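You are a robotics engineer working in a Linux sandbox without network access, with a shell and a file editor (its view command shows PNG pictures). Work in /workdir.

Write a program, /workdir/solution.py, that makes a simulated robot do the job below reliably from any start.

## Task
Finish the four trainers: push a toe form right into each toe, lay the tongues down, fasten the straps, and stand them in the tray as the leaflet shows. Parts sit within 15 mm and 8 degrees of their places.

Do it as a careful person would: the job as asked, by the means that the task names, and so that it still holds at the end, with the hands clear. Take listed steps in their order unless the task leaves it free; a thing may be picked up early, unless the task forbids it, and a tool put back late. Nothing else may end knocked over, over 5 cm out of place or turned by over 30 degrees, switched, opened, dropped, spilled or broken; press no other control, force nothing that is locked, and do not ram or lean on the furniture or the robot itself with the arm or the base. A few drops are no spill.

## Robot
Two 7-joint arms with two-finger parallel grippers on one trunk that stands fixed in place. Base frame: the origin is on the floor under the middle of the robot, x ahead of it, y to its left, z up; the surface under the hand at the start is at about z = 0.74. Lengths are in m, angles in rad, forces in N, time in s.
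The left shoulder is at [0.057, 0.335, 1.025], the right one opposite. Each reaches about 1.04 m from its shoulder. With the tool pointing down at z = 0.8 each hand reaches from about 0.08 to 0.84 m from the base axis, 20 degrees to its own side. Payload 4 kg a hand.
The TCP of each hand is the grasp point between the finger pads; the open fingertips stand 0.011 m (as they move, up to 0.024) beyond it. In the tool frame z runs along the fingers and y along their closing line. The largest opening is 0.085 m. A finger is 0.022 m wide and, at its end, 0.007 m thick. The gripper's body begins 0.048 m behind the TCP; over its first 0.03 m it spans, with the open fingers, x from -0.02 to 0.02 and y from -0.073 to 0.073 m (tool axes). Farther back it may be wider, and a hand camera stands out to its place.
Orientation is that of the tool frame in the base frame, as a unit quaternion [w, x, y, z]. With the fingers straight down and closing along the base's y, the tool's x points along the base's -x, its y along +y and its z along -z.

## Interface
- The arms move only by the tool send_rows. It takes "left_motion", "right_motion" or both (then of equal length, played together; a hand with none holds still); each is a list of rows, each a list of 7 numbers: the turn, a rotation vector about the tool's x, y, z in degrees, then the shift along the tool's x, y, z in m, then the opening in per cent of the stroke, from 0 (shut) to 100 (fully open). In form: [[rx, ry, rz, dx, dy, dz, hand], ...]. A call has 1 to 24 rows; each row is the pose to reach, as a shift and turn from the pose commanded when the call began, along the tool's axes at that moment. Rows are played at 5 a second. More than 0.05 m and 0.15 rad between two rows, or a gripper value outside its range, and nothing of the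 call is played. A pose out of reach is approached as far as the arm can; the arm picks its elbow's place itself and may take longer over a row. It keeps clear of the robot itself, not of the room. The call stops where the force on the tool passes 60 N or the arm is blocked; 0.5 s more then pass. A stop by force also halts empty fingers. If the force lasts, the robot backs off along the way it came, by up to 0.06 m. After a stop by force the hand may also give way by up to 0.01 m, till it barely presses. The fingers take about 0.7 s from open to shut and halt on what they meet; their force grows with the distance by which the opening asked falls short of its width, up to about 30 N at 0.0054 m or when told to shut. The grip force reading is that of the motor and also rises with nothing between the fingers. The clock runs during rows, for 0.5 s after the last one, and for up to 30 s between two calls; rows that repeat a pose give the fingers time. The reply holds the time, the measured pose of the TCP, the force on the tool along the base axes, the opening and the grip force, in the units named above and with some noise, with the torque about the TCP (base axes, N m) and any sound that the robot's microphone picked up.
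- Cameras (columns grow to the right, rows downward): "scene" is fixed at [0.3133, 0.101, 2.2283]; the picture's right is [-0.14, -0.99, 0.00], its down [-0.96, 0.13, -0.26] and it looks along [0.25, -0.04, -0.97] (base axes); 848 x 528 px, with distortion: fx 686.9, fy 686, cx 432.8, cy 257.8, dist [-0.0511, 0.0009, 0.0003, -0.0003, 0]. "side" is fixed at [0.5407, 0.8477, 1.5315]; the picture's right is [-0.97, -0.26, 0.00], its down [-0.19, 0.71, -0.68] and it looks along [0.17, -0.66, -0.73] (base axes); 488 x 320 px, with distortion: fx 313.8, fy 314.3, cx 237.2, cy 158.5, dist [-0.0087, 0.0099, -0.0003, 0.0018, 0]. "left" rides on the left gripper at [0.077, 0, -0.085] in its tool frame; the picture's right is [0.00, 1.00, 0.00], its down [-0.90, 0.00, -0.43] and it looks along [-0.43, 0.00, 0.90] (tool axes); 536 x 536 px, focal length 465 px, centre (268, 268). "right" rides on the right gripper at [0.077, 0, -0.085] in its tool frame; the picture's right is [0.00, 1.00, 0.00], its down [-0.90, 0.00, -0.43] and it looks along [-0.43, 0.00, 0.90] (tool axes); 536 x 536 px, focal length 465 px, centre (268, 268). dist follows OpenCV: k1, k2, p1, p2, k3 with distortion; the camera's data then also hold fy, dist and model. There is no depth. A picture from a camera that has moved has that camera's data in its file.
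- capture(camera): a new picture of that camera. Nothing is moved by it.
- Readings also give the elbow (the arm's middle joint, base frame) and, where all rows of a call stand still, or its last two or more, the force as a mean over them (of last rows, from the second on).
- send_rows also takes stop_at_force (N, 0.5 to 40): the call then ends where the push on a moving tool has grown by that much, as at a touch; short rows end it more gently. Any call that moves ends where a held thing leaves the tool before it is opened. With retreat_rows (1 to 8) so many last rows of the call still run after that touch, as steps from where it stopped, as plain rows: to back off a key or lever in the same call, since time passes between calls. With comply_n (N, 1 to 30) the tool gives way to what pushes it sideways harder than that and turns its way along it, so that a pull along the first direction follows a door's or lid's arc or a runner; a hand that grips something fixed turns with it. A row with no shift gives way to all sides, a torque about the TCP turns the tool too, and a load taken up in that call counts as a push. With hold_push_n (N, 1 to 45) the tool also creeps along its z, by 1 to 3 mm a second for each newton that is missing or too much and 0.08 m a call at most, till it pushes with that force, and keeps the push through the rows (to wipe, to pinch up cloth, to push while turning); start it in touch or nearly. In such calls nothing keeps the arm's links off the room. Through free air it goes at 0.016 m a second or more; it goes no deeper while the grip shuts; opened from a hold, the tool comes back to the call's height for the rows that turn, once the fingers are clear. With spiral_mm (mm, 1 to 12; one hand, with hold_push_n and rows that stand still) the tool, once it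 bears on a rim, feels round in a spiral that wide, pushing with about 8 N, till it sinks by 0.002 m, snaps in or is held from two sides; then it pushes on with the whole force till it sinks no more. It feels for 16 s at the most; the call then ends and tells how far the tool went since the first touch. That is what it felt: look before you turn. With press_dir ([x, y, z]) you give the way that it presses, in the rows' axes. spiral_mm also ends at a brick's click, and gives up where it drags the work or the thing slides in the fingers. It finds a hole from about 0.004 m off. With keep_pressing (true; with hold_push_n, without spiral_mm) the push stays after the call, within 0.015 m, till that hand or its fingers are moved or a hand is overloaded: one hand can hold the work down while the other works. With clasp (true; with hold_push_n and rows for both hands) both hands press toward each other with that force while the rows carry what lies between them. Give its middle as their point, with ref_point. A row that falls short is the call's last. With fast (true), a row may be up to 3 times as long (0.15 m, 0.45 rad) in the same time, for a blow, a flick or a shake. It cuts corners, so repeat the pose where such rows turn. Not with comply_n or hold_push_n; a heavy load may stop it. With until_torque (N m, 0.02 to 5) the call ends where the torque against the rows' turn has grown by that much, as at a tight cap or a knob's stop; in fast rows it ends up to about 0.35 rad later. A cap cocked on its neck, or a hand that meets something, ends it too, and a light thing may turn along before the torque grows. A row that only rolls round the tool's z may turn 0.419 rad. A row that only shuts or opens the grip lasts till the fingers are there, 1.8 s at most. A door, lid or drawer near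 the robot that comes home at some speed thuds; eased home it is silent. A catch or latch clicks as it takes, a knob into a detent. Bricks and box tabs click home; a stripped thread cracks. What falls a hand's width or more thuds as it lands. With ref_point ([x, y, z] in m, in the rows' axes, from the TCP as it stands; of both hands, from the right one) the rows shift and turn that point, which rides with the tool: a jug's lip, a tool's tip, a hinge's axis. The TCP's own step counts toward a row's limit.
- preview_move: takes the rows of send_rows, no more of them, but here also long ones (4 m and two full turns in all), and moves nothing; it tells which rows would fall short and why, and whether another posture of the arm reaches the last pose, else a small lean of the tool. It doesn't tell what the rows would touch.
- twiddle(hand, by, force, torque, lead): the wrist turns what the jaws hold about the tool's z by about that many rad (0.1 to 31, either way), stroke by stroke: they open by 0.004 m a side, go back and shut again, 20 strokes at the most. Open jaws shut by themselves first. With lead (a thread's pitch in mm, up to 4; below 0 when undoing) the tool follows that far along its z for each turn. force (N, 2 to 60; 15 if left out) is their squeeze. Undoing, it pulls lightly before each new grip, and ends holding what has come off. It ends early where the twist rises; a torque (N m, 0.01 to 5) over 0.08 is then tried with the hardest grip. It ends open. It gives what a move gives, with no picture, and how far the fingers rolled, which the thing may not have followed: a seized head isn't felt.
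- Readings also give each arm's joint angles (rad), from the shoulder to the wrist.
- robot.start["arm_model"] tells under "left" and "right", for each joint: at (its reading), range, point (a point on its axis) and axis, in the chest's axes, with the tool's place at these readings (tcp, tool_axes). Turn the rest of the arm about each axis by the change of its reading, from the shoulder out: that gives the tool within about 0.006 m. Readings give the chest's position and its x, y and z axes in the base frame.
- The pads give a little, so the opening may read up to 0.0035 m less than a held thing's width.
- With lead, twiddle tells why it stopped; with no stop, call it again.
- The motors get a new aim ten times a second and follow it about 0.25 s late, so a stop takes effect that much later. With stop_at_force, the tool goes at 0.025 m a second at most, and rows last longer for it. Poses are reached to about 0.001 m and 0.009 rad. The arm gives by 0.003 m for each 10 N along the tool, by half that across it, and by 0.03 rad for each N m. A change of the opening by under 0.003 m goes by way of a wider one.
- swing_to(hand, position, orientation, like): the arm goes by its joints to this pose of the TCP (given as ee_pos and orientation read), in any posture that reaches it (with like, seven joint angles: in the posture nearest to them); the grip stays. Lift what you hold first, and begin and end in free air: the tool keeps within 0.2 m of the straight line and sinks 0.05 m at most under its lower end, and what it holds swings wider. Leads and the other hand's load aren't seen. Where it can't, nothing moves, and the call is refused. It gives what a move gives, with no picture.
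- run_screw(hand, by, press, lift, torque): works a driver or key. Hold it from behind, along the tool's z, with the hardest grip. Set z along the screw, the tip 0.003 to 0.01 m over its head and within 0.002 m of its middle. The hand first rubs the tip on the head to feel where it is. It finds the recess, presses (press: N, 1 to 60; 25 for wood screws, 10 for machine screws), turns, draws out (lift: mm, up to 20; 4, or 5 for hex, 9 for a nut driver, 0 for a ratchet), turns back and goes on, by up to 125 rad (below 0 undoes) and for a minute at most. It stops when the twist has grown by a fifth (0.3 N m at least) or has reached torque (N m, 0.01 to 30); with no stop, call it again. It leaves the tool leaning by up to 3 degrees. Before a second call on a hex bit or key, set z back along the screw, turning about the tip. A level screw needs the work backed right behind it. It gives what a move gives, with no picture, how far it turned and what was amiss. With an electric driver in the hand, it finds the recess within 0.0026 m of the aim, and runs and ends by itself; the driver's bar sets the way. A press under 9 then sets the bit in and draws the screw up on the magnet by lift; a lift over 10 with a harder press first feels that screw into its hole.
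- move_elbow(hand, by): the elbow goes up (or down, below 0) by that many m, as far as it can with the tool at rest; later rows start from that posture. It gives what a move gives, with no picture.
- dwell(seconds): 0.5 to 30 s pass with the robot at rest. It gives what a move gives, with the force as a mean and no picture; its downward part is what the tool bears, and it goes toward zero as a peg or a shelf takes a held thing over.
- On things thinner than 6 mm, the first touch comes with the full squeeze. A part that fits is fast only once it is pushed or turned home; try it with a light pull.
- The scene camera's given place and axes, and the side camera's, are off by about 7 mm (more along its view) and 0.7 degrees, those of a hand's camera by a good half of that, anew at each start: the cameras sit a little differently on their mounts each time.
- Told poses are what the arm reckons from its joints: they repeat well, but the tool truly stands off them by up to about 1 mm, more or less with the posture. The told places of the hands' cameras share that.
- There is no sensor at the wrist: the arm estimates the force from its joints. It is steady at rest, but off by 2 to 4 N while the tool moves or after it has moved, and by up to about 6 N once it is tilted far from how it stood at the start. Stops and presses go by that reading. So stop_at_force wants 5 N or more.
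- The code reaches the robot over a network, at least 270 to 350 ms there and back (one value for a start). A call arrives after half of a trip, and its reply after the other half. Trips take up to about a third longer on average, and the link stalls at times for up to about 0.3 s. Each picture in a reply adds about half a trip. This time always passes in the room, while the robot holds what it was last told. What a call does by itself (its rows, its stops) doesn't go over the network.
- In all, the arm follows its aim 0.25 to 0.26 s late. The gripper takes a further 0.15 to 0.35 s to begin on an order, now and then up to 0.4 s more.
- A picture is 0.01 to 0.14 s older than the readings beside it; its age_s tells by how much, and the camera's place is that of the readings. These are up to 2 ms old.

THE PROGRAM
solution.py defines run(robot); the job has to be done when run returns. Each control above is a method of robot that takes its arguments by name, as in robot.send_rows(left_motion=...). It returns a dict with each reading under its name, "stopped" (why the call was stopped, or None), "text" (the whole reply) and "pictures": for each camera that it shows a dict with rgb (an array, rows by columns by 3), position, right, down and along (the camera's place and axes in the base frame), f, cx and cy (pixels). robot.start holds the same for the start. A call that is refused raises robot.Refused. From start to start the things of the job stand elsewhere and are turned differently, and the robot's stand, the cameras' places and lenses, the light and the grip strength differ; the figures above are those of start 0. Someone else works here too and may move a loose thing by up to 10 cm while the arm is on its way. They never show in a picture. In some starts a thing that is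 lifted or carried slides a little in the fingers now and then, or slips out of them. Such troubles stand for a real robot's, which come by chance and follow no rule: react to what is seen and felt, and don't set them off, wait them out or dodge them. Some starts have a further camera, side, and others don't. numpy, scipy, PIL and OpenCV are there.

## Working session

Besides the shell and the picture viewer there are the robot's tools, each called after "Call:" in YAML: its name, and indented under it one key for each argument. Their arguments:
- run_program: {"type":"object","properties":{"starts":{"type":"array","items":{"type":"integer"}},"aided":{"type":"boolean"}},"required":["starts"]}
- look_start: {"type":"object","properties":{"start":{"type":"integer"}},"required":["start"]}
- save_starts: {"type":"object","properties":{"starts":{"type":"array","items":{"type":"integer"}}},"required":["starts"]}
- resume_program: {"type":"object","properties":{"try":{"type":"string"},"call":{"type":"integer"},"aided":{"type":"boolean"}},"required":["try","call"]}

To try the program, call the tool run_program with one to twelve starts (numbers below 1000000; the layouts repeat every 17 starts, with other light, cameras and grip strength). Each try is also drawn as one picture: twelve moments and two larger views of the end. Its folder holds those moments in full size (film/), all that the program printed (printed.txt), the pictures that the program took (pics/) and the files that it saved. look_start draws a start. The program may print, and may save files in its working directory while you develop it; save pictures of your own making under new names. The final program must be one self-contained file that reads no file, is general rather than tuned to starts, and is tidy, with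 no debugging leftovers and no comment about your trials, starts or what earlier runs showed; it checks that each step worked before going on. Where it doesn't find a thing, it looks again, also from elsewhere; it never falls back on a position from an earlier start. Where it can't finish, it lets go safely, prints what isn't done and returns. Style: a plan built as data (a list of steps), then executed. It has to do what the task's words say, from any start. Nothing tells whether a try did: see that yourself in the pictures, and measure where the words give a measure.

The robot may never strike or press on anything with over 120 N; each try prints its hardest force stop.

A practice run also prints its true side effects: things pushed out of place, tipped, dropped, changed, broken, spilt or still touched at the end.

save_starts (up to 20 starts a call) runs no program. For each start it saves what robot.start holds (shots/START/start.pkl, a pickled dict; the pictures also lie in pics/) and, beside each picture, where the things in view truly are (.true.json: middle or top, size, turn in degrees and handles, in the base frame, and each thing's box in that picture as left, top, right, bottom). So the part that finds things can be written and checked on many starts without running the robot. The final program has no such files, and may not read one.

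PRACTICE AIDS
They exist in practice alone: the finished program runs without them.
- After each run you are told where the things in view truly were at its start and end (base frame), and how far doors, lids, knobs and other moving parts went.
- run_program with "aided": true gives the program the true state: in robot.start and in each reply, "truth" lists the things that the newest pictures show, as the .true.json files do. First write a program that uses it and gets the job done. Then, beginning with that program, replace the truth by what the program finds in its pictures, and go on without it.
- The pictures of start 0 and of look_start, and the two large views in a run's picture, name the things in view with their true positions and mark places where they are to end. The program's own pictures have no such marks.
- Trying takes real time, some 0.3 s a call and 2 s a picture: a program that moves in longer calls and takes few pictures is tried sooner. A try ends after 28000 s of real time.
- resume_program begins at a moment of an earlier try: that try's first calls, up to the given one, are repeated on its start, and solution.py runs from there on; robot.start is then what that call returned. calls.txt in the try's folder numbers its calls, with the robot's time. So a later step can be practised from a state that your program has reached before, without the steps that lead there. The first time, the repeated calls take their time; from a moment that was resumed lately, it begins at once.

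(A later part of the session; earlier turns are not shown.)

Call:
run_program:
  starts: [149,150,151,152,153,154,156,157,158]
  aided: true

```text
start 149: the program ran to its end; ended at 1437 s after 600 calls; force stops 0; side effects: none; picture: runs/037_start149/film.png
truly, at the start (base frame, m): pair tray middle [0.725, 0.08, 0.752], turned -90.0 degrees; blue left trainer middle [0.712, 0.368, 0.793], turned -85.0 degrees; toe form middle [0.913, 0.513, 0.76], turned 111.0 degrees; blue right trainer middle [0.678, 0.518, 0.793], turned -84.0 degrees; toe form middle [0.885, 0.363, 0.76], turned 179.0 degrees; green left trainer middle [0.672, -0.335, 0.793], turned -90.0 degrees; toe form middle [0.978, -0.208, 0.76], turned 92.0 degrees; green right trainer middle [0.698, -0.218, 0.793], turned -92.0 degrees; toe form middle [0.879, -0.364, 0.76], turned 155.0 degrees; blue left strap end middle [0.721, 0.291, 0.88], turned to 68.8 degrees (shut 0.0, open 70.0); green right strap end middle [0.704, -0.141, 0.88], turned to 68.8 degrees (shut 0.0, open 70.0); green right inner collar middle [0.664, -0.188, 0.812], turned to -0.0 degrees (shut 0.0, open 28.0); blue left inner collar middle [0.68, 0.338, 0.812], turned to -0.0 degrees (shut 0.0, open 28.0); green right outer collar middle [0.662, -0.245, 0.812], turned to -0.0 degrees (shut 0.0, open 28.0); blue left strap middle [0.719, 0.309, 0.824], turned to 86.0 degrees (shut 0.0, open 88.0); green left outer collar middle [0.638, -0.306, 0.812], turned to -0.0 degrees (shut 0.0, open 28.0)
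truly, at the end (base frame, m): pair tray middle [0.725, 0.08, 0.752], turned -90.0 degrees; blue left trainer middle [0.724, 0.236, 0.798], turned -90.0 degrees; toe form middle [0.777, 0.135, 0.788], turned -88.0 degrees; blue right trainer middle [0.724, 0.131, 0.798], turned -90.0 degrees; toe form middle [0.776, 0.233, 0.788], turned -96.0 degrees; green left trainer middle [0.726, 0.029, 0.798], turned -90.0 degrees; toe form middle [0.777, -0.072, 0.788], turned -90.0 degrees; green right trainer middle [0.726, -0.073, 0.798], turned -90.0 degrees; toe form middle [0.777, 0.027, 0.788], turned -91.0 degrees; blue left outer collar middle [0.69, 0.266, 0.817], turned to -0.0 degrees (shut 0.0, open 28.0); blue left inner collar middle [0.689, 0.209, 0.817], turned to -0.0 degrees (shut 0.0, open 28.0); blue left tongue middle [0.719, 0.237, 0.825], turned to -0.0 degrees (shut 0.0, open 75.0); blue left strap end middle [0.727, 0.268, 0.816], turned to -0.0 degrees (shut 0.0, open 70.0); blue left strap middle [0.727, 0.219, 0.83], turned to -0.0 degrees (shut 0.0, open 88.0); blue right inner collar middle [0.689, 0.159, 0.817], turned to -0.0 degrees (shut 0.0, open 28.0); blue right strap middle [0.727, 0.149, 0.83], turned to -0.0 degrees (shut 0.0, open 88.0)
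truly, parts that move: blue left strap end turns from 0 (shut) to 70 (open) degrees: 68.8 at the start, -0 to 70.4 on the way, -0 at the end; green right strap end turns from 0 (shut) to 70 (open) degrees: 68.8 at the start, -0 to 69.7 on the way, -0 at the end; green right inner collar turns from 0 (shut) to 28 (open) degrees: -0 at the start, -0 to 12.8 on the way, -0 at the end; blue left inner collar turns from 0 (shut) to 28 (open) degrees: -0 at the start, -0 to 12.6 on the way, -0 at the end; green right outer collar turns from 0 (shut) to 28 (open) degrees: -0 at the start, -0 to 12.2 on the way, -0 at the end; blue left strap turns from 0 (shut) to 88 (open) degrees: 86 at the start, -0 to 88 on the way, -0 at the end; green left outer collar turns from 0 (shut) to 28 (open) degrees: -0 at the start, -0 to 10.6 on the way, -0 at the end; blue left outer collar turns from 0 (shut) to 28 (open) degrees: -0 at the start, -0 to 9.8 on the way, -0 at the end
; cpu 77

start 150: the program ran to its end; ended at 1466 s after 626 calls; force stops 0; side effects: none; picture: runs/037_start150/film.png
truly, at the start (base frame, m): pair tray middle [0.65, 0.07, 0.752], turned -93.0 degrees; blue left trainer middle [0.66, 0.375, 0.793], turned -90.0 degrees; toe form middle [0.937, 0.512, 0.76], turned 48.0 degrees; blue right trainer middle [0.665, 0.537, 0.793], turned -80.0 degrees; toe form middle [0.831, 0.364, 0.76], turned -178.0 degrees; green left trainer middle [0.664, -0.379, 0.793], turned -60.0 degrees; toe form middle [0.846, -0.124, 0.76], turned -3.0 degrees; green right trainer middle [0.651, -0.21, 0.793], turned -92.0 degrees; toe form middle [0.849, -0.333, 0.76], turned -11.0 degrees; blue left strap end middle [0.664, 0.298, 0.88],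 turned to 68.8 degrees (shut 0.0, open 70.0); green right strap end middle [0.657, -0.133, 0.88], turned to 68.8 degrees (shut 0.0, open 70.0); blue left inner collar middle [0.626, 0.347, 0.812], turned to -0.0 degrees (shut 0.0, open 28.0); blue left strap middle [0.663, 0.315, 0.824], turned to 86.0 degrees (shut 0.0, open 88.0); green right inner collar middle [0.617, -0.181, 0.812], turned to -0.0 degrees (shut 0.0, open 28.0); blue left tongue middle [0.684, 0.376, 0.845], turned to 60.0 degrees (shut 0.0, open 75.0); blue left outer collar middle [0.625, 0.404, 0.812], turned to -0.0 degrees (shut 0.0, open 28.0)
truly, at the end (base frame, m): pair tray middle [0.65, 0.07, 0.752], turned -93.0 degrees; blue left trainer middle [0.658, 0.224, 0.798], turned -93.0 degrees; toe form middle [0.708, 0.22, 0.788], turned -93.0 degrees; blue right trainer middle [0.653, 0.122, 0.798], turned -93.0 degrees; toe form middle [0.704, 0.121, 0.788], turned -93.0 degrees; green left trainer middle [0.647, 0.019, 0.798], turned -92.0 degrees; toe form middle [0.698, 0.016, 0.788], turned -93.0 degrees; green right trainer middle [0.644, -0.085, 0.798], turned -92.0 degrees; toe form middle [0.696, -0.086, 0.788], turned -92.0 degrees; blue left outer collar middle [0.625, 0.255, 0.817], turned to -0.0 degrees (shut 0.0, open 28.0); blue left inner collar middle [0.622, 0.198, 0.817], turned to -0.0 degrees (shut 0.0, open 28.0); blue left tongue middle [0.653, 0.225, 0.825], turned to -0.0 degrees (shut 0.0, open 75.0); blue left strap end middle [0.662, 0.256, 0.816], turned to -0.0 degrees (shut 0.0, open 70.0); blue left strap middle [0.66, 0.207, 0.83], turned to -0.0 degrees (shut 0.0, open 88.0); blue right inner collar middle [0.619, 0.152, 0.817], turned to -0.0 degrees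 (shut 0.0, open 28.0); green right outer collar middle [0.609, -0.113, 0.817], turned to -0.0 degrees (shut 0.0, open 28.0)
truly, parts that move: blue left strap end turns from 0 (shut) to 70 (open) degrees: 68.8 at the start, -0 to 70.4 on the way, -0 at the end; green right strap end turns from 0 (shut) to 70 (open) degrees: 68.8 at the start, -0 to 69.1 on the way, -0 at the end; blue left inner collar turns from 0 (shut) to 28 (open) degrees: -0 at the start, -0 to 12.2 on the way, -0 at the end; blue left strap turns from 0 (shut) to 88 (open) degrees: 86 at the start, -0 to 88 on the way, -0 at the end; green right inner collar turns from 0 (shut) to 28 (open) degrees: -0 at the start, -0 to 12.2 on the way, -0 at the end; blue left tongue turns from 0 (shut) to 75 (open) degrees: 60 at the start, -0 to 61 on the way, -0 at the end; blue left outer collar turns from 0 (shut) to 28 (open) degrees: -0 at the start, -0 to 10.1 on the way, -0 at the end; blue right outer collar turns from 0 (shut) to 28 (open) degrees: -0 at the start, -0 to 10.7 on the way, -0 at the end
; cpu 83

start 151: the program ran to its end; ended at 1346 s after 555 calls; force stops 0; side effects: none; picture: runs/037_start151/film.png
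truly, at the start (base frame, m): pair tray middle [0.635, 0.075, 0.752], turned 87.0 degrees; blue left trainer middle [0.652, 0.367, 0.793], turned -84.0 degrees; toe form middle [0.965, 0.516, 0.76], turned 110.0 degrees; blue right trainer middle [0.641, 0.495, 0.793], turned -92.0 degrees; toe form middle [0.915, 0.379, 0.76], turned 84.0 degrees; green left trainer middle [0.638, -0.4, 0.793], turned -90.0 degrees; toe form middle [0.901, -0.209, 0.76], turned -125.0 degrees; green right trainer middle [0.652, -0.216, 0.793], turned -96.0 degrees; toe form middle [0.903, -0.379, 0.76], turned -138.0 degrees; blue left strap end middle [0.663, 0.29, 0.88], turned to 68.8 degrees (shut 0.0, open 70.0); blue left inner collar middle [0.62, 0.335, 0.812], turned to -0.0 degrees (shut 0.0, open 28.0); blue left outer collar middle [0.614, 0.392, 0.812], turned to -0.0 degrees (shut 0.0, open 28.0); blue left tongue middle [0.676, 0.37, 0.845], turned to 60.0 degrees (shut 0.0, open 75.0); blue left strap middle [0.661, 0.308, 0.824], turned to 86.0 degrees (shut 0.0, open 88.0); blue right outer collar middle [0.605, 0.467, 0.812], turned to -0.0 degrees (shut 0.0, open 28.0); blue right tongue middle [0.664, 0.494, 0.845], turned to 60.0 degrees (shut 0.0, open 75.0)
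truly, at the end (base frame, m): pair tray middle [0.635, 0.075, 0.752], turned 87.0 degrees; blue left trainer middle [0.626, -0.079, 0.798], turned 88.0 degrees; toe form middle [0.579, 0.025, 0.788], turned 87.0 degrees; blue right trainer middle [0.63, 0.023, 0.798], turned 87.0 degrees; toe form middle [0.575, -0.076, 0.788], turned 87.0 degrees; green left trainer middle [0.634, 0.129, 0.798], turned 87.0 degrees; green right trainer middle [0.642, 0.231, 0.798], turned 87.0 degrees; toe form middle [0.582, 0.134, 0.788], turned 86.0 degrees; green right strap end middle [0.641, 0.263, 0.816], turned to -0.0 degrees (shut 0.0, open 70.0); green right strap middle [0.639, 0.214, 0.83], turned to -0.0 degrees (shut 0.0, open 88.0); green right tongue middle [0.647, 0.231, 0.825], turned to -0.0 degrees (shut 0.0, open 75.0); green right outer collar middle [0.678, 0.258, 0.817], turned to -0.0 degrees (shut 0.0, open 28.0); green left strap middle [0.632, 0.147, 0.83], turned to -0.0 degrees (shut 0.0, open 88.0); green right inner collar middle [0.676, 0.201, 0.817], turned to -0.0 degrees (shut 0.0, open 28.0); green left tongue middle [0.639, 0.128, 0.825], turned to -0.0 degrees (shut 0.0, open 75.0); blue left strap end middle [0.621, -0.111, 0.816], turned to -0.0 degrees (shut 0.0, open 70.0)
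truly, parts that move: blue left strap end turns from 0 (shut) to 70 (open) degrees: 68.8 at the start, -0 to 69.2 on the way, -0 at the end; blue left inner collar turns from 0 (shut) to 28 (open) degrees: -0 at the start, -0 to 11 on the way, -0 at the end; blue left outer collar turns from 0 (shut) to 28 (open) degrees: -0 at the start, -0 to 10.1 on the way, -0 at the end; blue left tongue turns from 0 (shut) to 75 (open) degrees: 60 at the start, -0 to 61.4 on the way, -0 at the end; blue left strap turns from 0 (shut) to 88 (open) degrees: 86 at the start, -0 to 86.5 on the way, -0 at the end; blue right outer collar turns from 0 (shut) to 28 (open) degrees: -0 at the start, -0 to 10.7 on the way, -0 at the end; blue right tongue turns from 0 (shut) to 75 (open) degrees: 60 at the start, -0 to 61.4 on the way, -0 at the end; green left outer collar turns from 0 (shut) to 28 (open) degrees: -0 at the start, -0 to 11.3 on the way, -0 at the end
; cpu 79

start 152: the program ran to its end; ended at 1505 s after 631 calls; force stops 0; side effects: none; picture: runs/037_start152/film.png
truly, at the start (base frame, m): pair tray middle [0.693, 0.068, 0.752], turned -91.0 degrees; blue left trainer middle [0.684, 0.372, 0.793], turned -87.0 degrees; toe form middle [0.951, 0.55, 0.76], turned -120.0 degrees; blue right trainer middle [0.681, 0.554, 0.793], turned -56.0 degrees; toe form middle [0.883, 0.306, 0.76], turned 171.0 degrees; green left trainer middle [0.686, -0.38, 0.793], turned -78.0 degrees; toe form middle [0.939, -0.192, 0.76], turned -19.0 degrees; green right trainer middle [0.712, -0.242, 0.793], turned -88.0 degrees; toe form middle [0.979, -0.389, 0.76], turned 134.0 degrees; green right strap end middle [0.713, -0.165, 0.88], turned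 to 68.8 degrees (shut 0.0, open 70.0); blue left strap end middle [0.691, 0.295, 0.88], turned to 68.8 degrees (shut 0.0, open 70.0); green right inner collar middle [0.676, -0.216, 0.812], turned to -0.0 degrees (shut 0.0, open 28.0); green right outer collar middle [0.679, -0.273, 0.812], turned to -0.0 degrees (shut 0.0, open 28.0); green right strap middle [0.713, -0.183, 0.824], turned to 86.0 degrees (shut 0.0, open 88.0); green right tongue middle [0.736, -0.242, 0.845], turned to 60.0 degrees (shut 0.0, open 75.0); green left outer collar middle [0.646, -0.359, 0.812], turned to -0.0 degrees (shut 0.0, open 28.0)
truly, at the end (base frame, m): pair tray middle [0.693, 0.068, 0.752], turned -91.0 degrees; blue left trainer middle [0.694, 0.224, 0.798], turned -91.0 degrees; toe form middle [0.744, 0.12, 0.788], turned -90.0 degrees; blue right trainer middle [0.692, 0.118, 0.798], turned -90.0 degrees; toe form middle [0.744, 0.224, 0.788], turned -91.0 degrees; green left trainer middle [0.691, 0.017, 0.798], turned -91.0 degrees; toe form middle [0.742, 0.016, 0.788], turned -90.0 degrees; green right trainer middle [0.69, -0.085, 0.798], turned -90.0 degrees; toe form middle [0.741, -0.084, 0.788], turned -91.0 degrees; blue left outer collar middle [0.659, 0.254, 0.817], turned to -0.0 degrees (shut 0.0, open 28.0); blue left inner collar middle [0.659, 0.197, 0.817], turned to -0.0 degrees (shut 0.0, open 28.0); blue left tongue middle [0.689, 0.225, 0.825], turned to -0.0 degrees (shut 0.0, open 75.0); blue left strap end middle [0.697, 0.257, 0.816], turned to -0.0 degrees (shut 0.0, open 70.0); blue left strap middle [0.696, 0.207, 0.83], turned to -0.0 degrees (shut 0.0, open 88.0); blue right inner collar middle [0.658, 0.146, 0.817], turned to -0.0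 degrees (shut 0.0, open 28.0); green right outer collar middle [0.655, -0.115, 0.817], turned to -0.0 degrees (shut 0.0, open 28.0)
truly, parts that move: green right strap end turns from 0 (shut) to 70 (open) degrees: 68.8 at the start, -0 to 69.3 on the way, -0 at the end; blue left strap end turns from 0 (shut) to 70 (open) degrees: 68.8 at the start, -0 to 69.5 on the way, -0 at the end; green right inner collar turns from 0 (shut) to 28 (open) degrees: -0 at the start, -0 to 10.3 on the way, -0 at the end; green right outer collar turns from 0 (shut) to 28 (open) degrees: -0 at the start, -0 to 11.9 on the way, -0 at the end; green right strap turns from 0 (shut) to 88 (open) degrees: 86 at the start, -0 to 86.6 on the way, -0 at the end; green right tongue turns from 0 (shut) to 75 (open) degrees: 60 at the start, -0 to 60.8 on the way, -0 at the end; green left outer collar turns from 0 (shut) to 28 (open) degrees: -0 at the start, -0 to 10.3 on the way, -0 at the end; blue left inner collar turns from 0 (shut) to 28 (open) degrees: -0 at the start, -0 to 10.7 on the way, -0 at the end
; cpu 80

start 153: the program ran to its end; ended at 1475 s after 616 calls; force stops 0; side effects: none; picture: runs/037_start153/film.png
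truly, at the start (base frame, m): pair tray middle [0.652, 0.069, 0.752], turned -90.0 degrees; blue left trainer middle [0.635, 0.392, 0.793], turned -86.0 degrees; toe form middle [0.886, 0.482, 0.76], turned -112.0 degrees; blue right trainer middle [0.674, 0.538, 0.793], turned -93.0 degrees; toe form middle [0.879, 0.346, 0.76], turned 72.0 degrees; green left trainer middle [0.643, -0.373, 0.793], turned -89.0 degrees; toe form middle [0.835, -0.153, 0.76], turned -2.0 degrees; green right trainer middle [0.665, -0.233, 0.793], turned -90.0 degrees; toe form middle [0.904, -0.32, 0.76], turned 4.0 degrees; green right strap end middle [0.668, -0.156, 0.88], turned to 68.8 degrees (shut 0.0, open 70.0); green right inner collar middle [0.63, -0.205, 0.812], turned to -0.0 degrees (shut 0.0, open 28.0); green right strap middle [0.668, -0.174, 0.824], turned to 86.0 degrees (shut 0.0, open 88.0); green right tongue middle [0.689, -0.234, 0.845], turned to 60.0 degrees (shut 0.0, open 75.0); green right outer collar middle [0.63, -0.262, 0.812], turned to -0.0 degrees (shut 0.0, open 28.0); blue left strap end middle [0.643, 0.315, 0.88], turned to 68.8 degrees (shut 0.0, open 70.0); green left outer collar middle [0.608, -0.344, 0.812], turned to -0.0 degrees (shut 0.0, open 28.0)
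truly, at the end (base frame, m): pair tray middle [0.644, 0.07, 0.752], turned -92.0 degrees; blue left trainer middle [0.651, 0.227, 0.798], turned -92.0 degrees; toe form middle [0.698, 0.122, 0.788], turned -94.0 degrees; blue right trainer middle [0.647, 0.124, 0.798], turned -93.0 degrees; toe form middle [0.701, 0.225, 0.788], turned -92.0 degrees; green left trainer middle [0.641, 0.019, 0.798], turned -92.0 degrees; toe form middle [0.689, -0.083, 0.788], turned -89.0 degrees; green right trainer middle [0.636, -0.083, 0.798], turned -92.0 degrees; toe form middle [0.692, 0.016, 0.788], turned -93.0 degrees; blue left outer collar middle [0.617, 0.257, 0.817], turned to -0.0 degrees (shut 0.0, open 28.0); blue left inner collar middle [0.615, 0.2, 0.817], turned to -0.0 degrees (shut 0.0, open 28.0); blue left tongue middle [0.646, 0.227, 0.825], turned to -0.0 degrees (shut 0.0, open 75.0); blue left strap end middle [0.655, 0.259, 0.816], turned to -0.0 degrees (shut 0.0, open 70.0); blue left strap middle [0.653, 0.209, 0.83], turned to -0.0 degrees (shut 0.0, open 88.0); blue right inner collar middle [0.613, 0.153, 0.817], turned to -0.0 degrees (shut 0.0, open 28.0); blue right strap middle [0.651, 0.141, 0.83], turned to -0.0 degrees (shut 0.0, open 88.0)
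truly, parts that move: green right strap end turns from 0 (shut) to 70 (open) degrees: 68.8 at the start, -0 to 69.5 on the way, -0 at the end; green right inner collar turns from 0 (shut) to 28 (open) degrees: -0 at the start, -0 to 11.7 on the way, -0 at the end; green right strap turns from 0 (shut) to 88 (open) degrees: 86 at the start, -0 to 86.9 on the way, -0 at the end; green right tongue turns from 0 (shut) to 75 (open) degrees: 60 at the start, -0 to 62 on the way, -0 at the end; green right outer collar turns from 0 (shut) to 28 (open) degrees: -0 at the start, -0 to 11.2 on the way, -0 at the end; blue left strap end turns from 0 (shut) to 70 (open) degrees: 68.8 at the start, -0 to 69.6 on the way, -0 at the end; green left outer collar turns from 0 (shut) to 28 (open) degrees: -0 at the start, -0 to 11.2 on the way, -0 at the end; blue left strap turns from 0 (shut) to 88 (open) degrees: 86 at the start, -0 to 87 on the way, -0 at the end
; cpu 84

start 154: the program ran to its end; ended at 1395 s after 615 calls; force stops 0; side effects: none; picture: runs/037_start154/film.png
truly, at the start (base frame, m): pair tray middle [0.701, 0.094, 0.752], turned -90.0 degrees; blue left trainer middle [0.72, 0.372, 0.793], turned -90.0 degrees; toe form middle [0.903, 0.505, 0.76], turned -29.0 degrees; blue right trainer middle [0.707, 0.56, 0.793], turned -49.0 degrees; toe form middle [0.909, 0.247, 0.76], turned -178.0 degrees; green left trainer middle [0.682, -0.365, 0.793], turned -78.0 degrees; toe form middle [0.887, -0.142, 0.76], turned 0.0 degrees; green right trainer middle [0.693, -0.192, 0.793], turned -86.0 degrees; toe form middle [1.007, -0.321, 0.76], turned -75.0 degrees; green right strap end middle [0.69, -0.114, 0.88], turned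 to 68.8 degrees (shut 0.0, open 70.0); green right inner collar middle [0.656, -0.167, 0.812], turned to -0.0 degrees (shut 0.0, open 28.0); green right strap middle [0.691, -0.132, 0.824], turned to 86.0 degrees (shut 0.0, open 88.0); green right outer collar middle [0.66, -0.223, 0.812], turned to -0.0 degrees (shut 0.0, open 28.0); green right tongue middle [0.717, -0.191, 0.845], turned to 60.0 degrees (shut 0.0, open 75.0); blue left strap end middle [0.722, 0.294, 0.88], turned to 68.8 degrees (shut 0.0, open 70.0); blue left inner collar middle [0.685, 0.344, 0.812], turned to -0.0 degrees (shut 0.0, open 28.0)
truly, at the end (base frame, m): pair tray middle [0.683, 0.104, 0.752], turned -94.0 degrees; blue left trainer middle [0.692, 0.258, 0.798], turned -94.0 degrees; toe form middle [0.736, 0.158, 0.788], turned -93.0 degrees; blue right trainer middle [0.686, 0.161, 0.798], turned -93.0 degrees; toe form middle [0.742, 0.254, 0.788], turned -93.0 degrees; green left trainer middle [0.679, 0.049, 0.798], turned -94.0 degrees; toe form middle [0.723, -0.052, 0.788], turned -98.0 degrees; green right trainer middle [0.672, -0.052, 0.798], turned -93.0 degrees; toe form middle [0.73, 0.045, 0.788], turned -94.0 degrees; blue left outer collar middle [0.659, 0.29, 0.817], turned to -0.0 degrees (shut 0.0, open 28.0); blue left inner collar middle [0.656, 0.233, 0.817], turned to -0.0 degrees (shut 0.0, open 28.0); blue left tongue middle [0.687, 0.259, 0.825], turned to -0.0 degrees (shut 0.0, open 75.0); blue right inner collar middle [0.652, 0.19, 0.817], turned to -0.0 degrees (shut 0.0, open 28.0); blue left strap middle [0.693, 0.241, 0.83], turned to -0.0 degrees (shut 0.0, open 88.0); blue left strap end middle [0.697, 0.29, 0.816], turned to -0.0 degrees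 (shut 0.0, open 70.0); blue right strap middle [0.689, 0.178, 0.83], turned to -0.0 degrees (shut 0.0, open 88.0)
truly, parts that move: green right strap end turns from 0 (shut) to 70 (open) degrees: 68.8 at the start, -0 to 70.2 on the way, -0 at the end; green right inner collar turns from 0 (shut) to 28 (open) degrees: -0 at the start, -0 to 11.7 on the way, -0 at the end; green right strap turns from 0 (shut) to 88 (open) degrees: 86 at the start, -0 to 87.7 on the way, -0 at the end; green right outer collar turns from 0 (shut) to 28 (open) degrees: -0 at the start, -0 to 9.9 on the way, -0 at the end; green right tongue turns from 0 (shut) to 75 (open) degrees: 60 at the start, -0 to 66 on the way, -0 at the end; blue left strap end turns from 0 (shut) to 70 (open) degrees: 68.8 at the start, -0 to 69.7 on the way, -0 at the end; blue left inner collar turns from 0 (shut) to 28 (open) degrees: -0 at the start, -0 to 10.9 on the way, -0 at the end; blue left strap turns from 0 (shut) to 88 (open) degrees: 86 at the start, -0 to 87.1 on the way, -0 at the end
; cpu 83

start 156: the program ran to its end; ended at 1506 s after 650 calls; force stops 0; side effects: none; picture: runs/037_start156/film.png
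truly, at the start (base frame, m): pair tray middle [0.661, 0.083, 0.752], turned -90.0 degrees; blue left trainer middle [0.648, 0.397, 0.793], turned -86.0 degrees; toe form middle [0.966, 0.453, 0.76], turned 133.0 degrees; blue right trainer middle [0.628, 0.585, 0.793], turned -73.0 degrees; toe form middle [0.891, 0.305, 0.76], turned -169.0 degrees; green left trainer middle [0.642, -0.363, 0.793], turned -97.0 degrees; toe form middle [0.851, -0.193, 0.76], turned -1.0 degrees; green right trainer middle [0.643, -0.199, 0.793], turned -94.0 degrees; toe form middle [0.886, -0.339, 0.76], turned 127.0 degrees; blue left strap end middle [0.657, 0.32, 0.88], turned to 68.8 degrees (shut 0.0, open 70.0); green right strap end middle [0.651, -0.122, 0.88], turned to 68.8 degrees (shut 0.0, open 70.0); blue left inner collar middle [0.616, 0.367, 0.812], turned to -0.0 degrees (shut 0.0, open 28.0); green right outer collar middle [0.607, -0.226, 0.812], turned to -0.0 degrees (shut 0.0, open 28.0); blue left strap middle [0.655, 0.338, 0.824], turned to 86.0 degrees (shut 0.0, open 88.0); green right inner collar middle [0.61, -0.169, 0.812], turned to -0.0 degrees (shut 0.0, open 28.0); green right tongue middle [0.667, -0.201, 0.845], turned to 60.0 degrees (shut 0.0, open 75.0)
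truly, at the end (base frame, m): pair tray middle [0.661, 0.083, 0.752], turned -90.0 degrees; blue left trainer middle [0.658, 0.238, 0.798], turned -90.0 degrees; toe form middle [0.711, 0.14, 0.788], turned -89.0 degrees; blue right trainer middle [0.66, 0.138, 0.798], turned -89.0 degrees; toe form middle [0.709, 0.238, 0.788], turned -89.0 degrees; green left trainer middle [0.66, 0.029, 0.798], turned -90.0 degrees; toe form middle [0.712, -0.073, 0.788], turned -90.0 degrees; green right trainer middle [0.661, -0.074, 0.798], turned -90.0 degrees; toe form middle [0.71, 0.03, 0.788], turned -90.0 degrees; blue left outer collar middle [0.623, 0.267, 0.817], turned to -0.0 degrees (shut 0.0, open 28.0); blue left inner collar middle [0.624, 0.21, 0.817], turned to -0.0 degrees (shut 0.0, open 28.0); blue left tongue middle [0.653, 0.238, 0.825], turned to -0.0 degrees (shut 0.0, open 75.0); blue left strap end middle [0.661, 0.27, 0.816], turned to -0.0 degrees (shut 0.0, open 70.0); blue left strap middle [0.661, 0.221, 0.83], turned to -0.0 degrees (shut 0.0, open 88.0); blue right inner collar middle [0.624, 0.165, 0.817], turned to -0.0 degrees (shut 0.0, open 28.0); blue right strap middle [0.662, 0.155, 0.83], turned to -0.0 degrees (shut 0.0, open 88.0)
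truly, parts that move: blue left strap end turns from 0 (shut) to 70 (open) degrees: 68.8 at the start, -0 to 69.3 on the way, -0 at the end; green right strap end turns from 0 (shut) to 70 (open) degrees: 68.8 at the start, -0 to 69.6 on the way, -0 at the end; blue left inner collar turns from 0 (shut) to 28 (open) degrees: -0 at the start, -0 to 12.4 on the way, -0 at the end; green right outer collar turns from 0 (shut) to 28 (open) degrees: -0 at the start, -0 to 10.5 on the way, -0 at the end; blue left strap turns from 0 (shut) to 88 (open) degrees: 86 at the start, -0 to 86.6 on the way, -0 at the end; green right inner collar turns from 0 (shut) to 28 (open) degrees: -0 at the start, -0 to 12.3 on the way, -0 at the end; green right tongue turns from 0 (shut) to 75 (open) degrees: 60 at the start, -0 to 61.9 on the way, -0 at the end; blue left tongue turns from 0 (shut) to 75 (open) degrees: 60 at the start, -0 to 61.5 on the way, -0 at the end
; cpu 86

start 157: the program ran to its end; ended at 1460 s after 598 calls; force stops 0; side effects: none; picture: runs/037_start157/film.png
truly, at the start (base frame, m): pair tray middle [0.692, 0.079, 0.752], turned -89.0 degrees; blue left trainer middle [0.701, 0.37, 0.793], turned -88.0 degrees; toe form middle [0.997, 0.506, 0.76], turned -60.0 degrees; blue right trainer middle [0.686, 0.579, 0.793], turned -35.0 degrees; toe form middle [0.877, 0.318, 0.76], turned 177.0 degrees; green left trainer middle [0.719, -0.329, 0.793], turned -88.0 degrees; toe form middle [0.889, -0.221, 0.76], turned -4.0 degrees; green right trainer middle [0.692, -0.217, 0.793], turned -88.0 degrees; toe form middle [0.937, -0.387, 0.76], turned 119.0 degrees; green right strap end middle [0.693, -0.14, 0.88], turned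 to 68.8 degrees (shut 0.0, open 70.0); green right inner collar middle [0.657, -0.19, 0.812], turned to -0.0 degrees (shut 0.0, open 28.0); green right strap middle [0.693, -0.157, 0.824], turned to 86.0 degrees (shut 0.0, open 88.0); green right outer collar middle [0.659, -0.247, 0.812], turned to -0.0 degrees (shut 0.0, open 28.0); green right tongue middle [0.716, -0.217, 0.845], turned to 60.0 degrees (shut 0.0, open 75.0); blue left strap end middle [0.707, 0.293, 0.88], turned to 68.8 degrees (shut 0.0, open 70.0); blue left inner collar middle [0.668, 0.341, 0.812], turned to -0.0 degrees (shut 0.0, open 28.0)
truly, at the end (base frame, m): pair tray middle [0.692, 0.079, 0.752], turned -89.0 degrees; blue left trainer middle [0.692, 0.233, 0.798], turned -89.0 degrees; toe form middle [0.744, 0.131, 0.788], turned -89.0 degrees; blue right trainer middle [0.692, 0.128, 0.798], turned -88.0 degrees; toe form middle [0.742, 0.232, 0.788], turned -86.0 degrees; green left trainer middle [0.695, 0.026, 0.798], turned -89.0 degrees; toe form middle [0.746, -0.073, 0.788], turned -93.0 degrees; green right trainer middle [0.696, -0.076, 0.798], turned -89.0 degrees; toe form middle [0.746, 0.026, 0.788], turned -89.0 degrees; blue left outer collar middle [0.657, 0.262, 0.817], turned to -0.0 degrees (shut 0.0, open 28.0); blue left inner collar middle [0.658, 0.205, 0.817], turned to -0.0 degrees (shut 0.0, open 28.0); blue left tongue middle [0.687, 0.234, 0.825], turned to -0.0 degrees (shut 0.0, open 75.0); blue left strap end middle [0.694, 0.266, 0.816], turned to -0.0 degrees (shut 0.0, open 70.0); blue left strap middle [0.695, 0.216, 0.83], turned to -0.0 degrees (shut 0.0, open 88.0); blue right inner collar middle [0.657, 0.155, 0.817], turned to -0.0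 degrees (shut 0.0, open 28.0); blue right strap middle [0.694, 0.146, 0.83], turned to -0.0 degrees (shut 0.0, open 88.0)
truly, parts that move: green right strap end turns from 0 (shut) to 70 (open) degrees: 68.8 at the start, -0 to 69.6 on the way, -0 at the end; green right inner collar turns from 0 (shut) to 28 (open) degrees: -0 at the start, -0 to 12.3 on the way, -0 at the end; green right strap turns from 0 (shut) to 88 (open) degrees: 86 at the start, -0 to 87 on the way, -0 at the end; green right outer collar turns from 0 (shut) to 28 (open) degrees: -0 at the start, -0 to 10.6 on the way, -0 at the end; green right tongue turns from 0 (shut) to 75 (open) degrees: 60 at the start, -0 to 60.9 on the way, -0 at the end; blue left strap end turns from 0 (shut) to 70 (open) degrees: 68.8 at the start, -0 to 69.6 on the way, -0 at the end; blue left inner collar turns from 0 (shut) to 28 (open) degrees: -0 at the start, -0 to 9.6 on the way, -0 at the end; blue left strap turns from 0 (shut) to 88 (open) degrees: 86 at the start, -0 to 87 on the way, -0 at the end
; cpu 78

start 158: the program ran to its end; ended at 1414 s after 617 calls; force stops 0; side effects: none; picture: runs/037_start158/film.png
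truly, at the start (base frame, m): pair tray middle [0.714, 0.081, 0.752], turned -89.0 degrees; blue left trainer middle [0.696, 0.362, 0.793], turned -86.0 degrees; toe form middle [0.977, 0.515, 0.76], turned -78.0 degrees; blue right trainer middle [0.679, 0.487, 0.793], turned -91.0 degrees; toe form middle [0.892, 0.302, 0.76], turned -179.0 degrees; green left trainer middle [0.697, -0.377, 0.793], turned -111.0 degrees; toe form middle [0.879, -0.202, 0.76], turned -4.0 degrees; green right trainer middle [0.688, -0.221, 0.793], turned -96.0 degrees; toe form middle [0.914, -0.356, 0.76], turned 147.0 degrees; blue left strap end middle [0.704, 0.286, 0.88], turned to 68.8 degrees (shut 0.0, open 70.0); blue left inner collar middle [0.663, 0.332, 0.812], turned to -0.0 degrees (shut 0.0, open 28.0); blue left strap middle [0.703, 0.303, 0.824], turned to 86.0 degrees (shut 0.0, open 88.0); blue left outer collar middle [0.659, 0.389, 0.812], turned to -0.0 degrees (shut 0.0, open 28.0); green right strap end middle [0.7, -0.144, 0.88], turned to 68.8 degrees (shut 0.0, open 70.0); blue left tongue middle [0.719, 0.365, 0.845], turned to 60.0 degrees (shut 0.0, open 75.0); green right inner collar middle [0.657, -0.189, 0.812], turned to -0.0 degrees (shut 0.0, open 28.0)
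truly, at the end (base frame, m): pair tray middle [0.714, 0.081, 0.752], turned -89.0 degrees; blue left trainer middle [0.713, 0.237, 0.798], turned -89.0 degrees; toe form middle [0.764, 0.136, 0.788], turned -89.0 degrees; blue right trainer middle [0.713, 0.134, 0.798], turned -89.0 degrees; toe form middle [0.765, 0.235, 0.788], turned -90.0 degrees; green left trainer middle [0.715, 0.029, 0.798], turned -90.0 degrees; toe form middle [0.766, 0.027, 0.788], turned -89.0 degrees; green right trainer middle [0.717, -0.073, 0.798], turned -89.0 degrees; toe form middle [0.767, -0.071, 0.788], turned -93.0 degrees; blue left outer collar middle [0.678, 0.266, 0.817], turned to -0.0 degrees (shut 0.0, open 28.0); blue left inner collar middle [0.678, 0.209, 0.817], turned to -0.0 degrees (shut 0.0, open 28.0); blue left tongue middle [0.708, 0.238, 0.825], turned to -0.0 degrees (shut 0.0, open 75.0); blue left strap end middle [0.715, 0.269, 0.816], turned to -0.0 degrees (shut 0.0, open 70.0); blue left strap middle [0.716, 0.22, 0.83], turned to -0.0 degrees (shut 0.0, open 88.0); blue right inner collar middle [0.677, 0.161, 0.817], turned to -0.0 degrees (shut 0.0, open 28.0); blue right strap middle [0.715, 0.151, 0.83], turned to -0.0 degrees (shut 0.0, open 88.0)
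truly, parts that move: blue left strap end turns from 0 (shut) to 70 (open) degrees: 68.8 at the start, -0 to 69.3 on the way, -0 at the end; blue left inner collar turns from 0 (shut) to 28 (open) degrees: -0 at the start, -0 to 12.1 on the way, -0 at the end; blue left strap turns from 0 (shut) to 88 (open) degrees: 86 at the start, -0 to 86.6 on the way, -0 at the end; blue left outer collar turns from 0 (shut) to 28 (open) degrees: -0 at the start, -0 to 10.2 on the way, -0 at the end; green right strap end turns from 0 (shut) to 70 (open) degrees: 68.8 at the start, -0 to 69.6 on the way, -0 at the end; blue left tongue turns from 0 (shut) to 75 (open) degrees: 60 at the start, -0 to 61.6 on the way, -0 at the end; green right inner collar turns from 0 (shut) to 28 (open) degrees: -0 at the start, -0 to 11.9 on the way, -0 at the end; blue right outer collar turns from 0 (shut) to 28 (open) degrees: -0 at the start, -0 to 10.4 on the way, -0 at the end
; cpu 71
```

```bash
cd /workdir && cp -r src src_v11 && ls && wc -l src/* && python3 dev/s.py 037 | sed -E 's/(\.[0-9])[0-9]+/\1/g' | cut -c1-200 | head -150
```

```text
dev
pics
runs
shots
solution.py
src
src_v1
src_v10
src_v11
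src_v2
src_v3
src_v4
src_v5
src_v6
src_v7
src_v8
src_v9
start0
v
   147 src/1_geometry.py
   169 src/2_shapes.py
   495 src/3_vision.py
   188 src/4_arms.py
   228 src/5_planner.py
   298 src/6_motions.py
   113 src/7_bench.py
   589 src/8_worker.py
    61 src/9_plan.py
  2288 total
== 149 
  #27 I:br D D P ~ LEFT#82 (-21,4,51 t20 y0)s69/11.7 H (14,-2,42 t2 y7)s36/-7.8 U (53,3,43 t1 y2)s0/0.6 
  #111 I:gr ?f D D P ~ LEFT#170 (-2,-2,55 t16 y0)s44/-2.6 U (14,-1,42 t2 y-1)s35/-1.3 U (51,1,43 t1 y-1)s1/1 
  #201 I:bl N D D P LEFT#261 ~ LEFT#269 (2,-3,49 t15 y-7)s48/-6.5 H (24,-1,42 t2 y-10)s26/7.8 U (53,-2,43 t1 y-8)s0/7.5 U (52,-2,43 t1 y-6)s1/2.9 
  #308 I:gl N D P ~ LEFT#361 (-3,2,55 t16 y0)s44/5.2 U (14,2,42 t2 y-1)s35/3.9 U (52,-1,43 t1 y0)s1/-1 T...x4 St...x4 Mgl Mgr Mbr Mbl 
  END 600 calls 1436.7 s; cpu 77
== 150 
  #27 I:br D P ~ (-14,-2,58 t20 y-1)s54/-3.9 U (18,-3,42 t2 y-3)s32/-1.3 U (51,0,43 t1 y-1)s1/0.9 Mgl 
  #107 I:gl N N D P (-13,2,58 t20 y0)s54/0 U (26,1,42 t1 y0)s24/2.6 U (51,-0,43 t1 y0)s2/0 
  #203 I:bl N D D P LEFT#272 (-14,2,57 t19 y3)s55/6.5 H (5,4,47 t11 y-5)s45/14.3 U (4,4,47 t10 y-6)s47/13 H (26,2,42 t1 y-4)s25/6.5 U (50,-1,43 t1 y-1)s2/-1.8 
  #320 I:gr N N D P LEFT#386 (-6,-1,56 t17 y0)s49/-2.6 U (22,-1,42 t2 y1)s29/-2.6 U (51,2,43 t1 y1)s2/-0.4 T...x4 t St...x4 Mgl Mgr Mbr Mbl 
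  END 626 calls 1466.2 s; cpu 83
== 151 Mgl t 
  #41 I:gl P (-13,2,58 t19 y0)s52/2.6 U (23,2,42 t2 y-1)s27/3.9 U (52,-2,43 t1 y-1)s1/-1 
  #90 I:br D [form moved] 
  #100 I:br D D P LEFT#156 (-5,-2,56 t17 y0)s46/-3.9 U (14,-3,42 t2 y-4)s36/0 U (51,1,43 t1 y0)s0/1.9 
  #185 I:bl D P (-11,1,58 t19 y0)s51/2.6 U (26,2,42 t1 y0)s23/2.6 U (51,-1,43 t1 y-1)s1/-0.5 
  #253 I:gr D P (-11,-1,58 t19 y0)s51/1.3 U (22,-2,42 t2 y1)s28/-3.9 U (51,0,43 t1 y-1)s3/0 T...x4 St t St...x4 Mgr Mgr Mgl Mbl Mbr 
  END 555 calls 1345.5 s; cpu 79
== 152 
  #27 I:br D P LEFT#64 (-10,-2,57 t19 y0)s50/-5.2 U (27,-1,42 t1 y0)s23/0 U (52,1,43 t1 y0)s0/1 
  #94 I:gl N P LEFT#116 [right hand nohold] ?f 
  #125 I:gl D LEFT#134 ~ [right hand was stopped on its way] ~ ?f 
  #142 I:gl D P ~ (-10,2,57 t18 y0)s50/2.6 U (27,-0,42 t1 y0)s24/1.3 U (51,-2,43 t1 y0)s2/-1 
  #210 I:gr N D D P (-13,-3,58 t20 y-2)s53/-1.3 U (25,-2,42 t1 y-6)s25/2.6 U (51,2,43 t1 y-1)s2/2 
  #307 I:bl N [form moved] 
  #318 I:bl N D D P LEFT#386 (-18,-4,51 t20 y0)s68/-11.7 H (14,1,42 t2 y-3)s36/5.2 U (51,0,43 t1 y0)s2/-0.4 T...x4 St t St t St...x3 t Mgl Mgr Mbr Mbl 
  END 631 calls 1504.8 s; cpu 80
== 153 
  #27 I:br P ~ (-9,-3,56 t18 y-1)s49/-3.9 U (25,-0,42 t1 y0)s27/-1.3 U (51,1,43 t1 y-1)s2/1.9 
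  #76 I:gl N N D D P ~ (-7,1,56 t17 y-1)s49/0 U (28,3,42 t1 y1)s22/3.9 U (52,-1,43 t1 y-1)s1/0.4 
  #192 I:bl D P ~ (-4,1,56 t17 y-1)s45/2.6 U (15,2,42 t2 y0)s34/2.6 U (51,-1,43 t1 y0)s2/-0.4 
  #258 I:gr N D ~ [right hand nohold] ?f 
  #289 I:gr Mgr N D D P ~ (-17,4,51 t20 y0)s66/10.4 H (16,-1,42 t2 y6)s34/-6.5 U (53,3,43 t1 y2)s-1/-1.3 T...x4 St St t St St Mgl Mgr Mbr t Mbl 
  END 616 calls 1474.9 s; cpu 84
== 154 Mbr t 
  #42 I:br D P LEFT#80 (-3,-2,55 t16 y-3)s45/-2.6 U (14,-3,42 t2 y-1)s34/-2.6 U (50,1,43 t1 y0)s1/09261308573497486 
  #110 I:gl P LEFT#130 (-7,1,56 t18 y0)s49/0 U (27,2,42 t1 y-1)s23/5.2 U (52,-1,43 t1 y0)s2/-1 
  #159 I:gr N...x3 D ~ [right hand nohold] ?f 
  #218 I:gr N P LEFT#252 (-20,-6,51 t19 y-3)s69/-14.2 H (18,-3,42 t2 y-9)s32/1.3 U (51,3,43 t1 y-5)s1/8.8 U (51,3,43 t1 y-4)s1/7.7 
  #291 I:bl N...x3 D t P LEFT#370 (-0,6,48 t14 y5)s49/10.4 H (27,3,42 t1 y10)s23/-3.9 U (51,-3,43 t1 y5)s1/-9.3 U (50,-1,43 t1 y1)s3/-1 T...x4 t St...x4 Mgl Mgr t Mbr Mbl t 
  END 615 calls 1395.1 s; cpu 83
== 156 
  #29 I:br D D P ~ LEFT#87 (-4,2,50 t17 y2)s53/9.1 H (25,-1,42 t1 y3)s26/-5.2 U (52,1,43 t1 y0)s0/0.5 
  #116 I:gl D P ~ LEFT#157 (-0,2,54 t15 y-1)s44/5.2 U (6,5,46 t9 y-2)s44/10.4 S (43,2,43 t0 y0)s7/1926130857349747 S (49,0,43 t1 y0)s2/0.5 
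  #201 I:bl N P LEFT#224 ~ [left hand was stopped on its way] ~ ?f 
  #232 I:bl Mbl t D ~ D ~ P ~ LEFT#310 (-8,1,57 t18 y-1)s49/0 U (24,3,42 t2 y2)s26/2.6 U (50,-0,43 t1 y0)s2/-0.9 
  #341 I:gr N P LEFT#364 ~ [right hand was stopped on its way] ?f 
  #372 I:gr D P ~ LEFT#410 (-3,-0,55 t16 y1)s46/0 U (16,-1,42 t2 y-2)s36/-1.3 U (51,1,43 t1 y-1)s2/1 T t T t T T St t...x3 St Mgl t Mgr Mbr Mbl t 
  END 650 calls 1505.9 s; cpu 86
== 157 
  #27 I:br D P LEFT#65 (-12,-1,58 t19 y0)s54/-5.2 U (13,-2,42 t2 y-4)s38/-1.3 U (51,2,43 t1 y0)s0/2 
  #95 I:gl N D D P LEFT#167 (-8,1,56 t18 y0)s49/1.3 U (20,3,42 t2 y2)s29/2.6 U (51,0,43 t1 y1)s2/-09261308573497486 
  #196 I:gr N D P LEFT#247 (-18,-7,51 t18 y-3)s66/-14.2 H (19,-3,42 t2 y-9)s30/2.6 U (51,3,43 t1 y-6)s2/8.7 U (50,2,43 t1 y-4)s2/5.3 
  #286 I:bl N D D P (-18,7,51 t18 y4)s67/13 H (14,4,42 t2 y10)s36/-2.6 U (51,-3,43 t1 y6)s1/-8.6 U (50,-1,43 t1 y4)s2/-5.2 T...x4 St...x4 Mgl t Mgr Mbr Mbl 
  END 598 calls 1459.4 s; cpu 78
== 158 
  #28 I:gl N D P LEFT#81 (-12,3,58 t19 y2)s53/3.9 U (13,2,42 t2 y5)s36/-1.3 U (51,-2,43 t1 y1)s1/-3 
  #111 I:br P (-11,-1,58 t17 y0)s51/-3.9 U (26,-1,42 t1 y0)s24/-1.3 U (51,1,43 t1 y0)s1/0.5 
  #160 I:gr N D P (-13,-2,58 t20 y-1)s53/-2.6 U (9,-5,44 t5 y-7)s42/-5.2 U (10,-5,43 t4 y-7)s40/-2.6 S (44,0,43 t1 y-7)s7/7.2 S (49,3,43 t1 y-8)s4/10.6 U (50,1,43 t1 y-4)s2/4.8 
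  #274 I:bl N...x3 D D P (-12,2,58 t19 y1)s52/3.9 U (25,3,42 t1 y1)s25/3.9 U (53,-2,43 t1 y-1)s1/-0.5 T t T...x3 St t St t St...x3 Mgl Mgr Mbr Mbl 
  END 617 calls 1413.5 s; cpu 71
```

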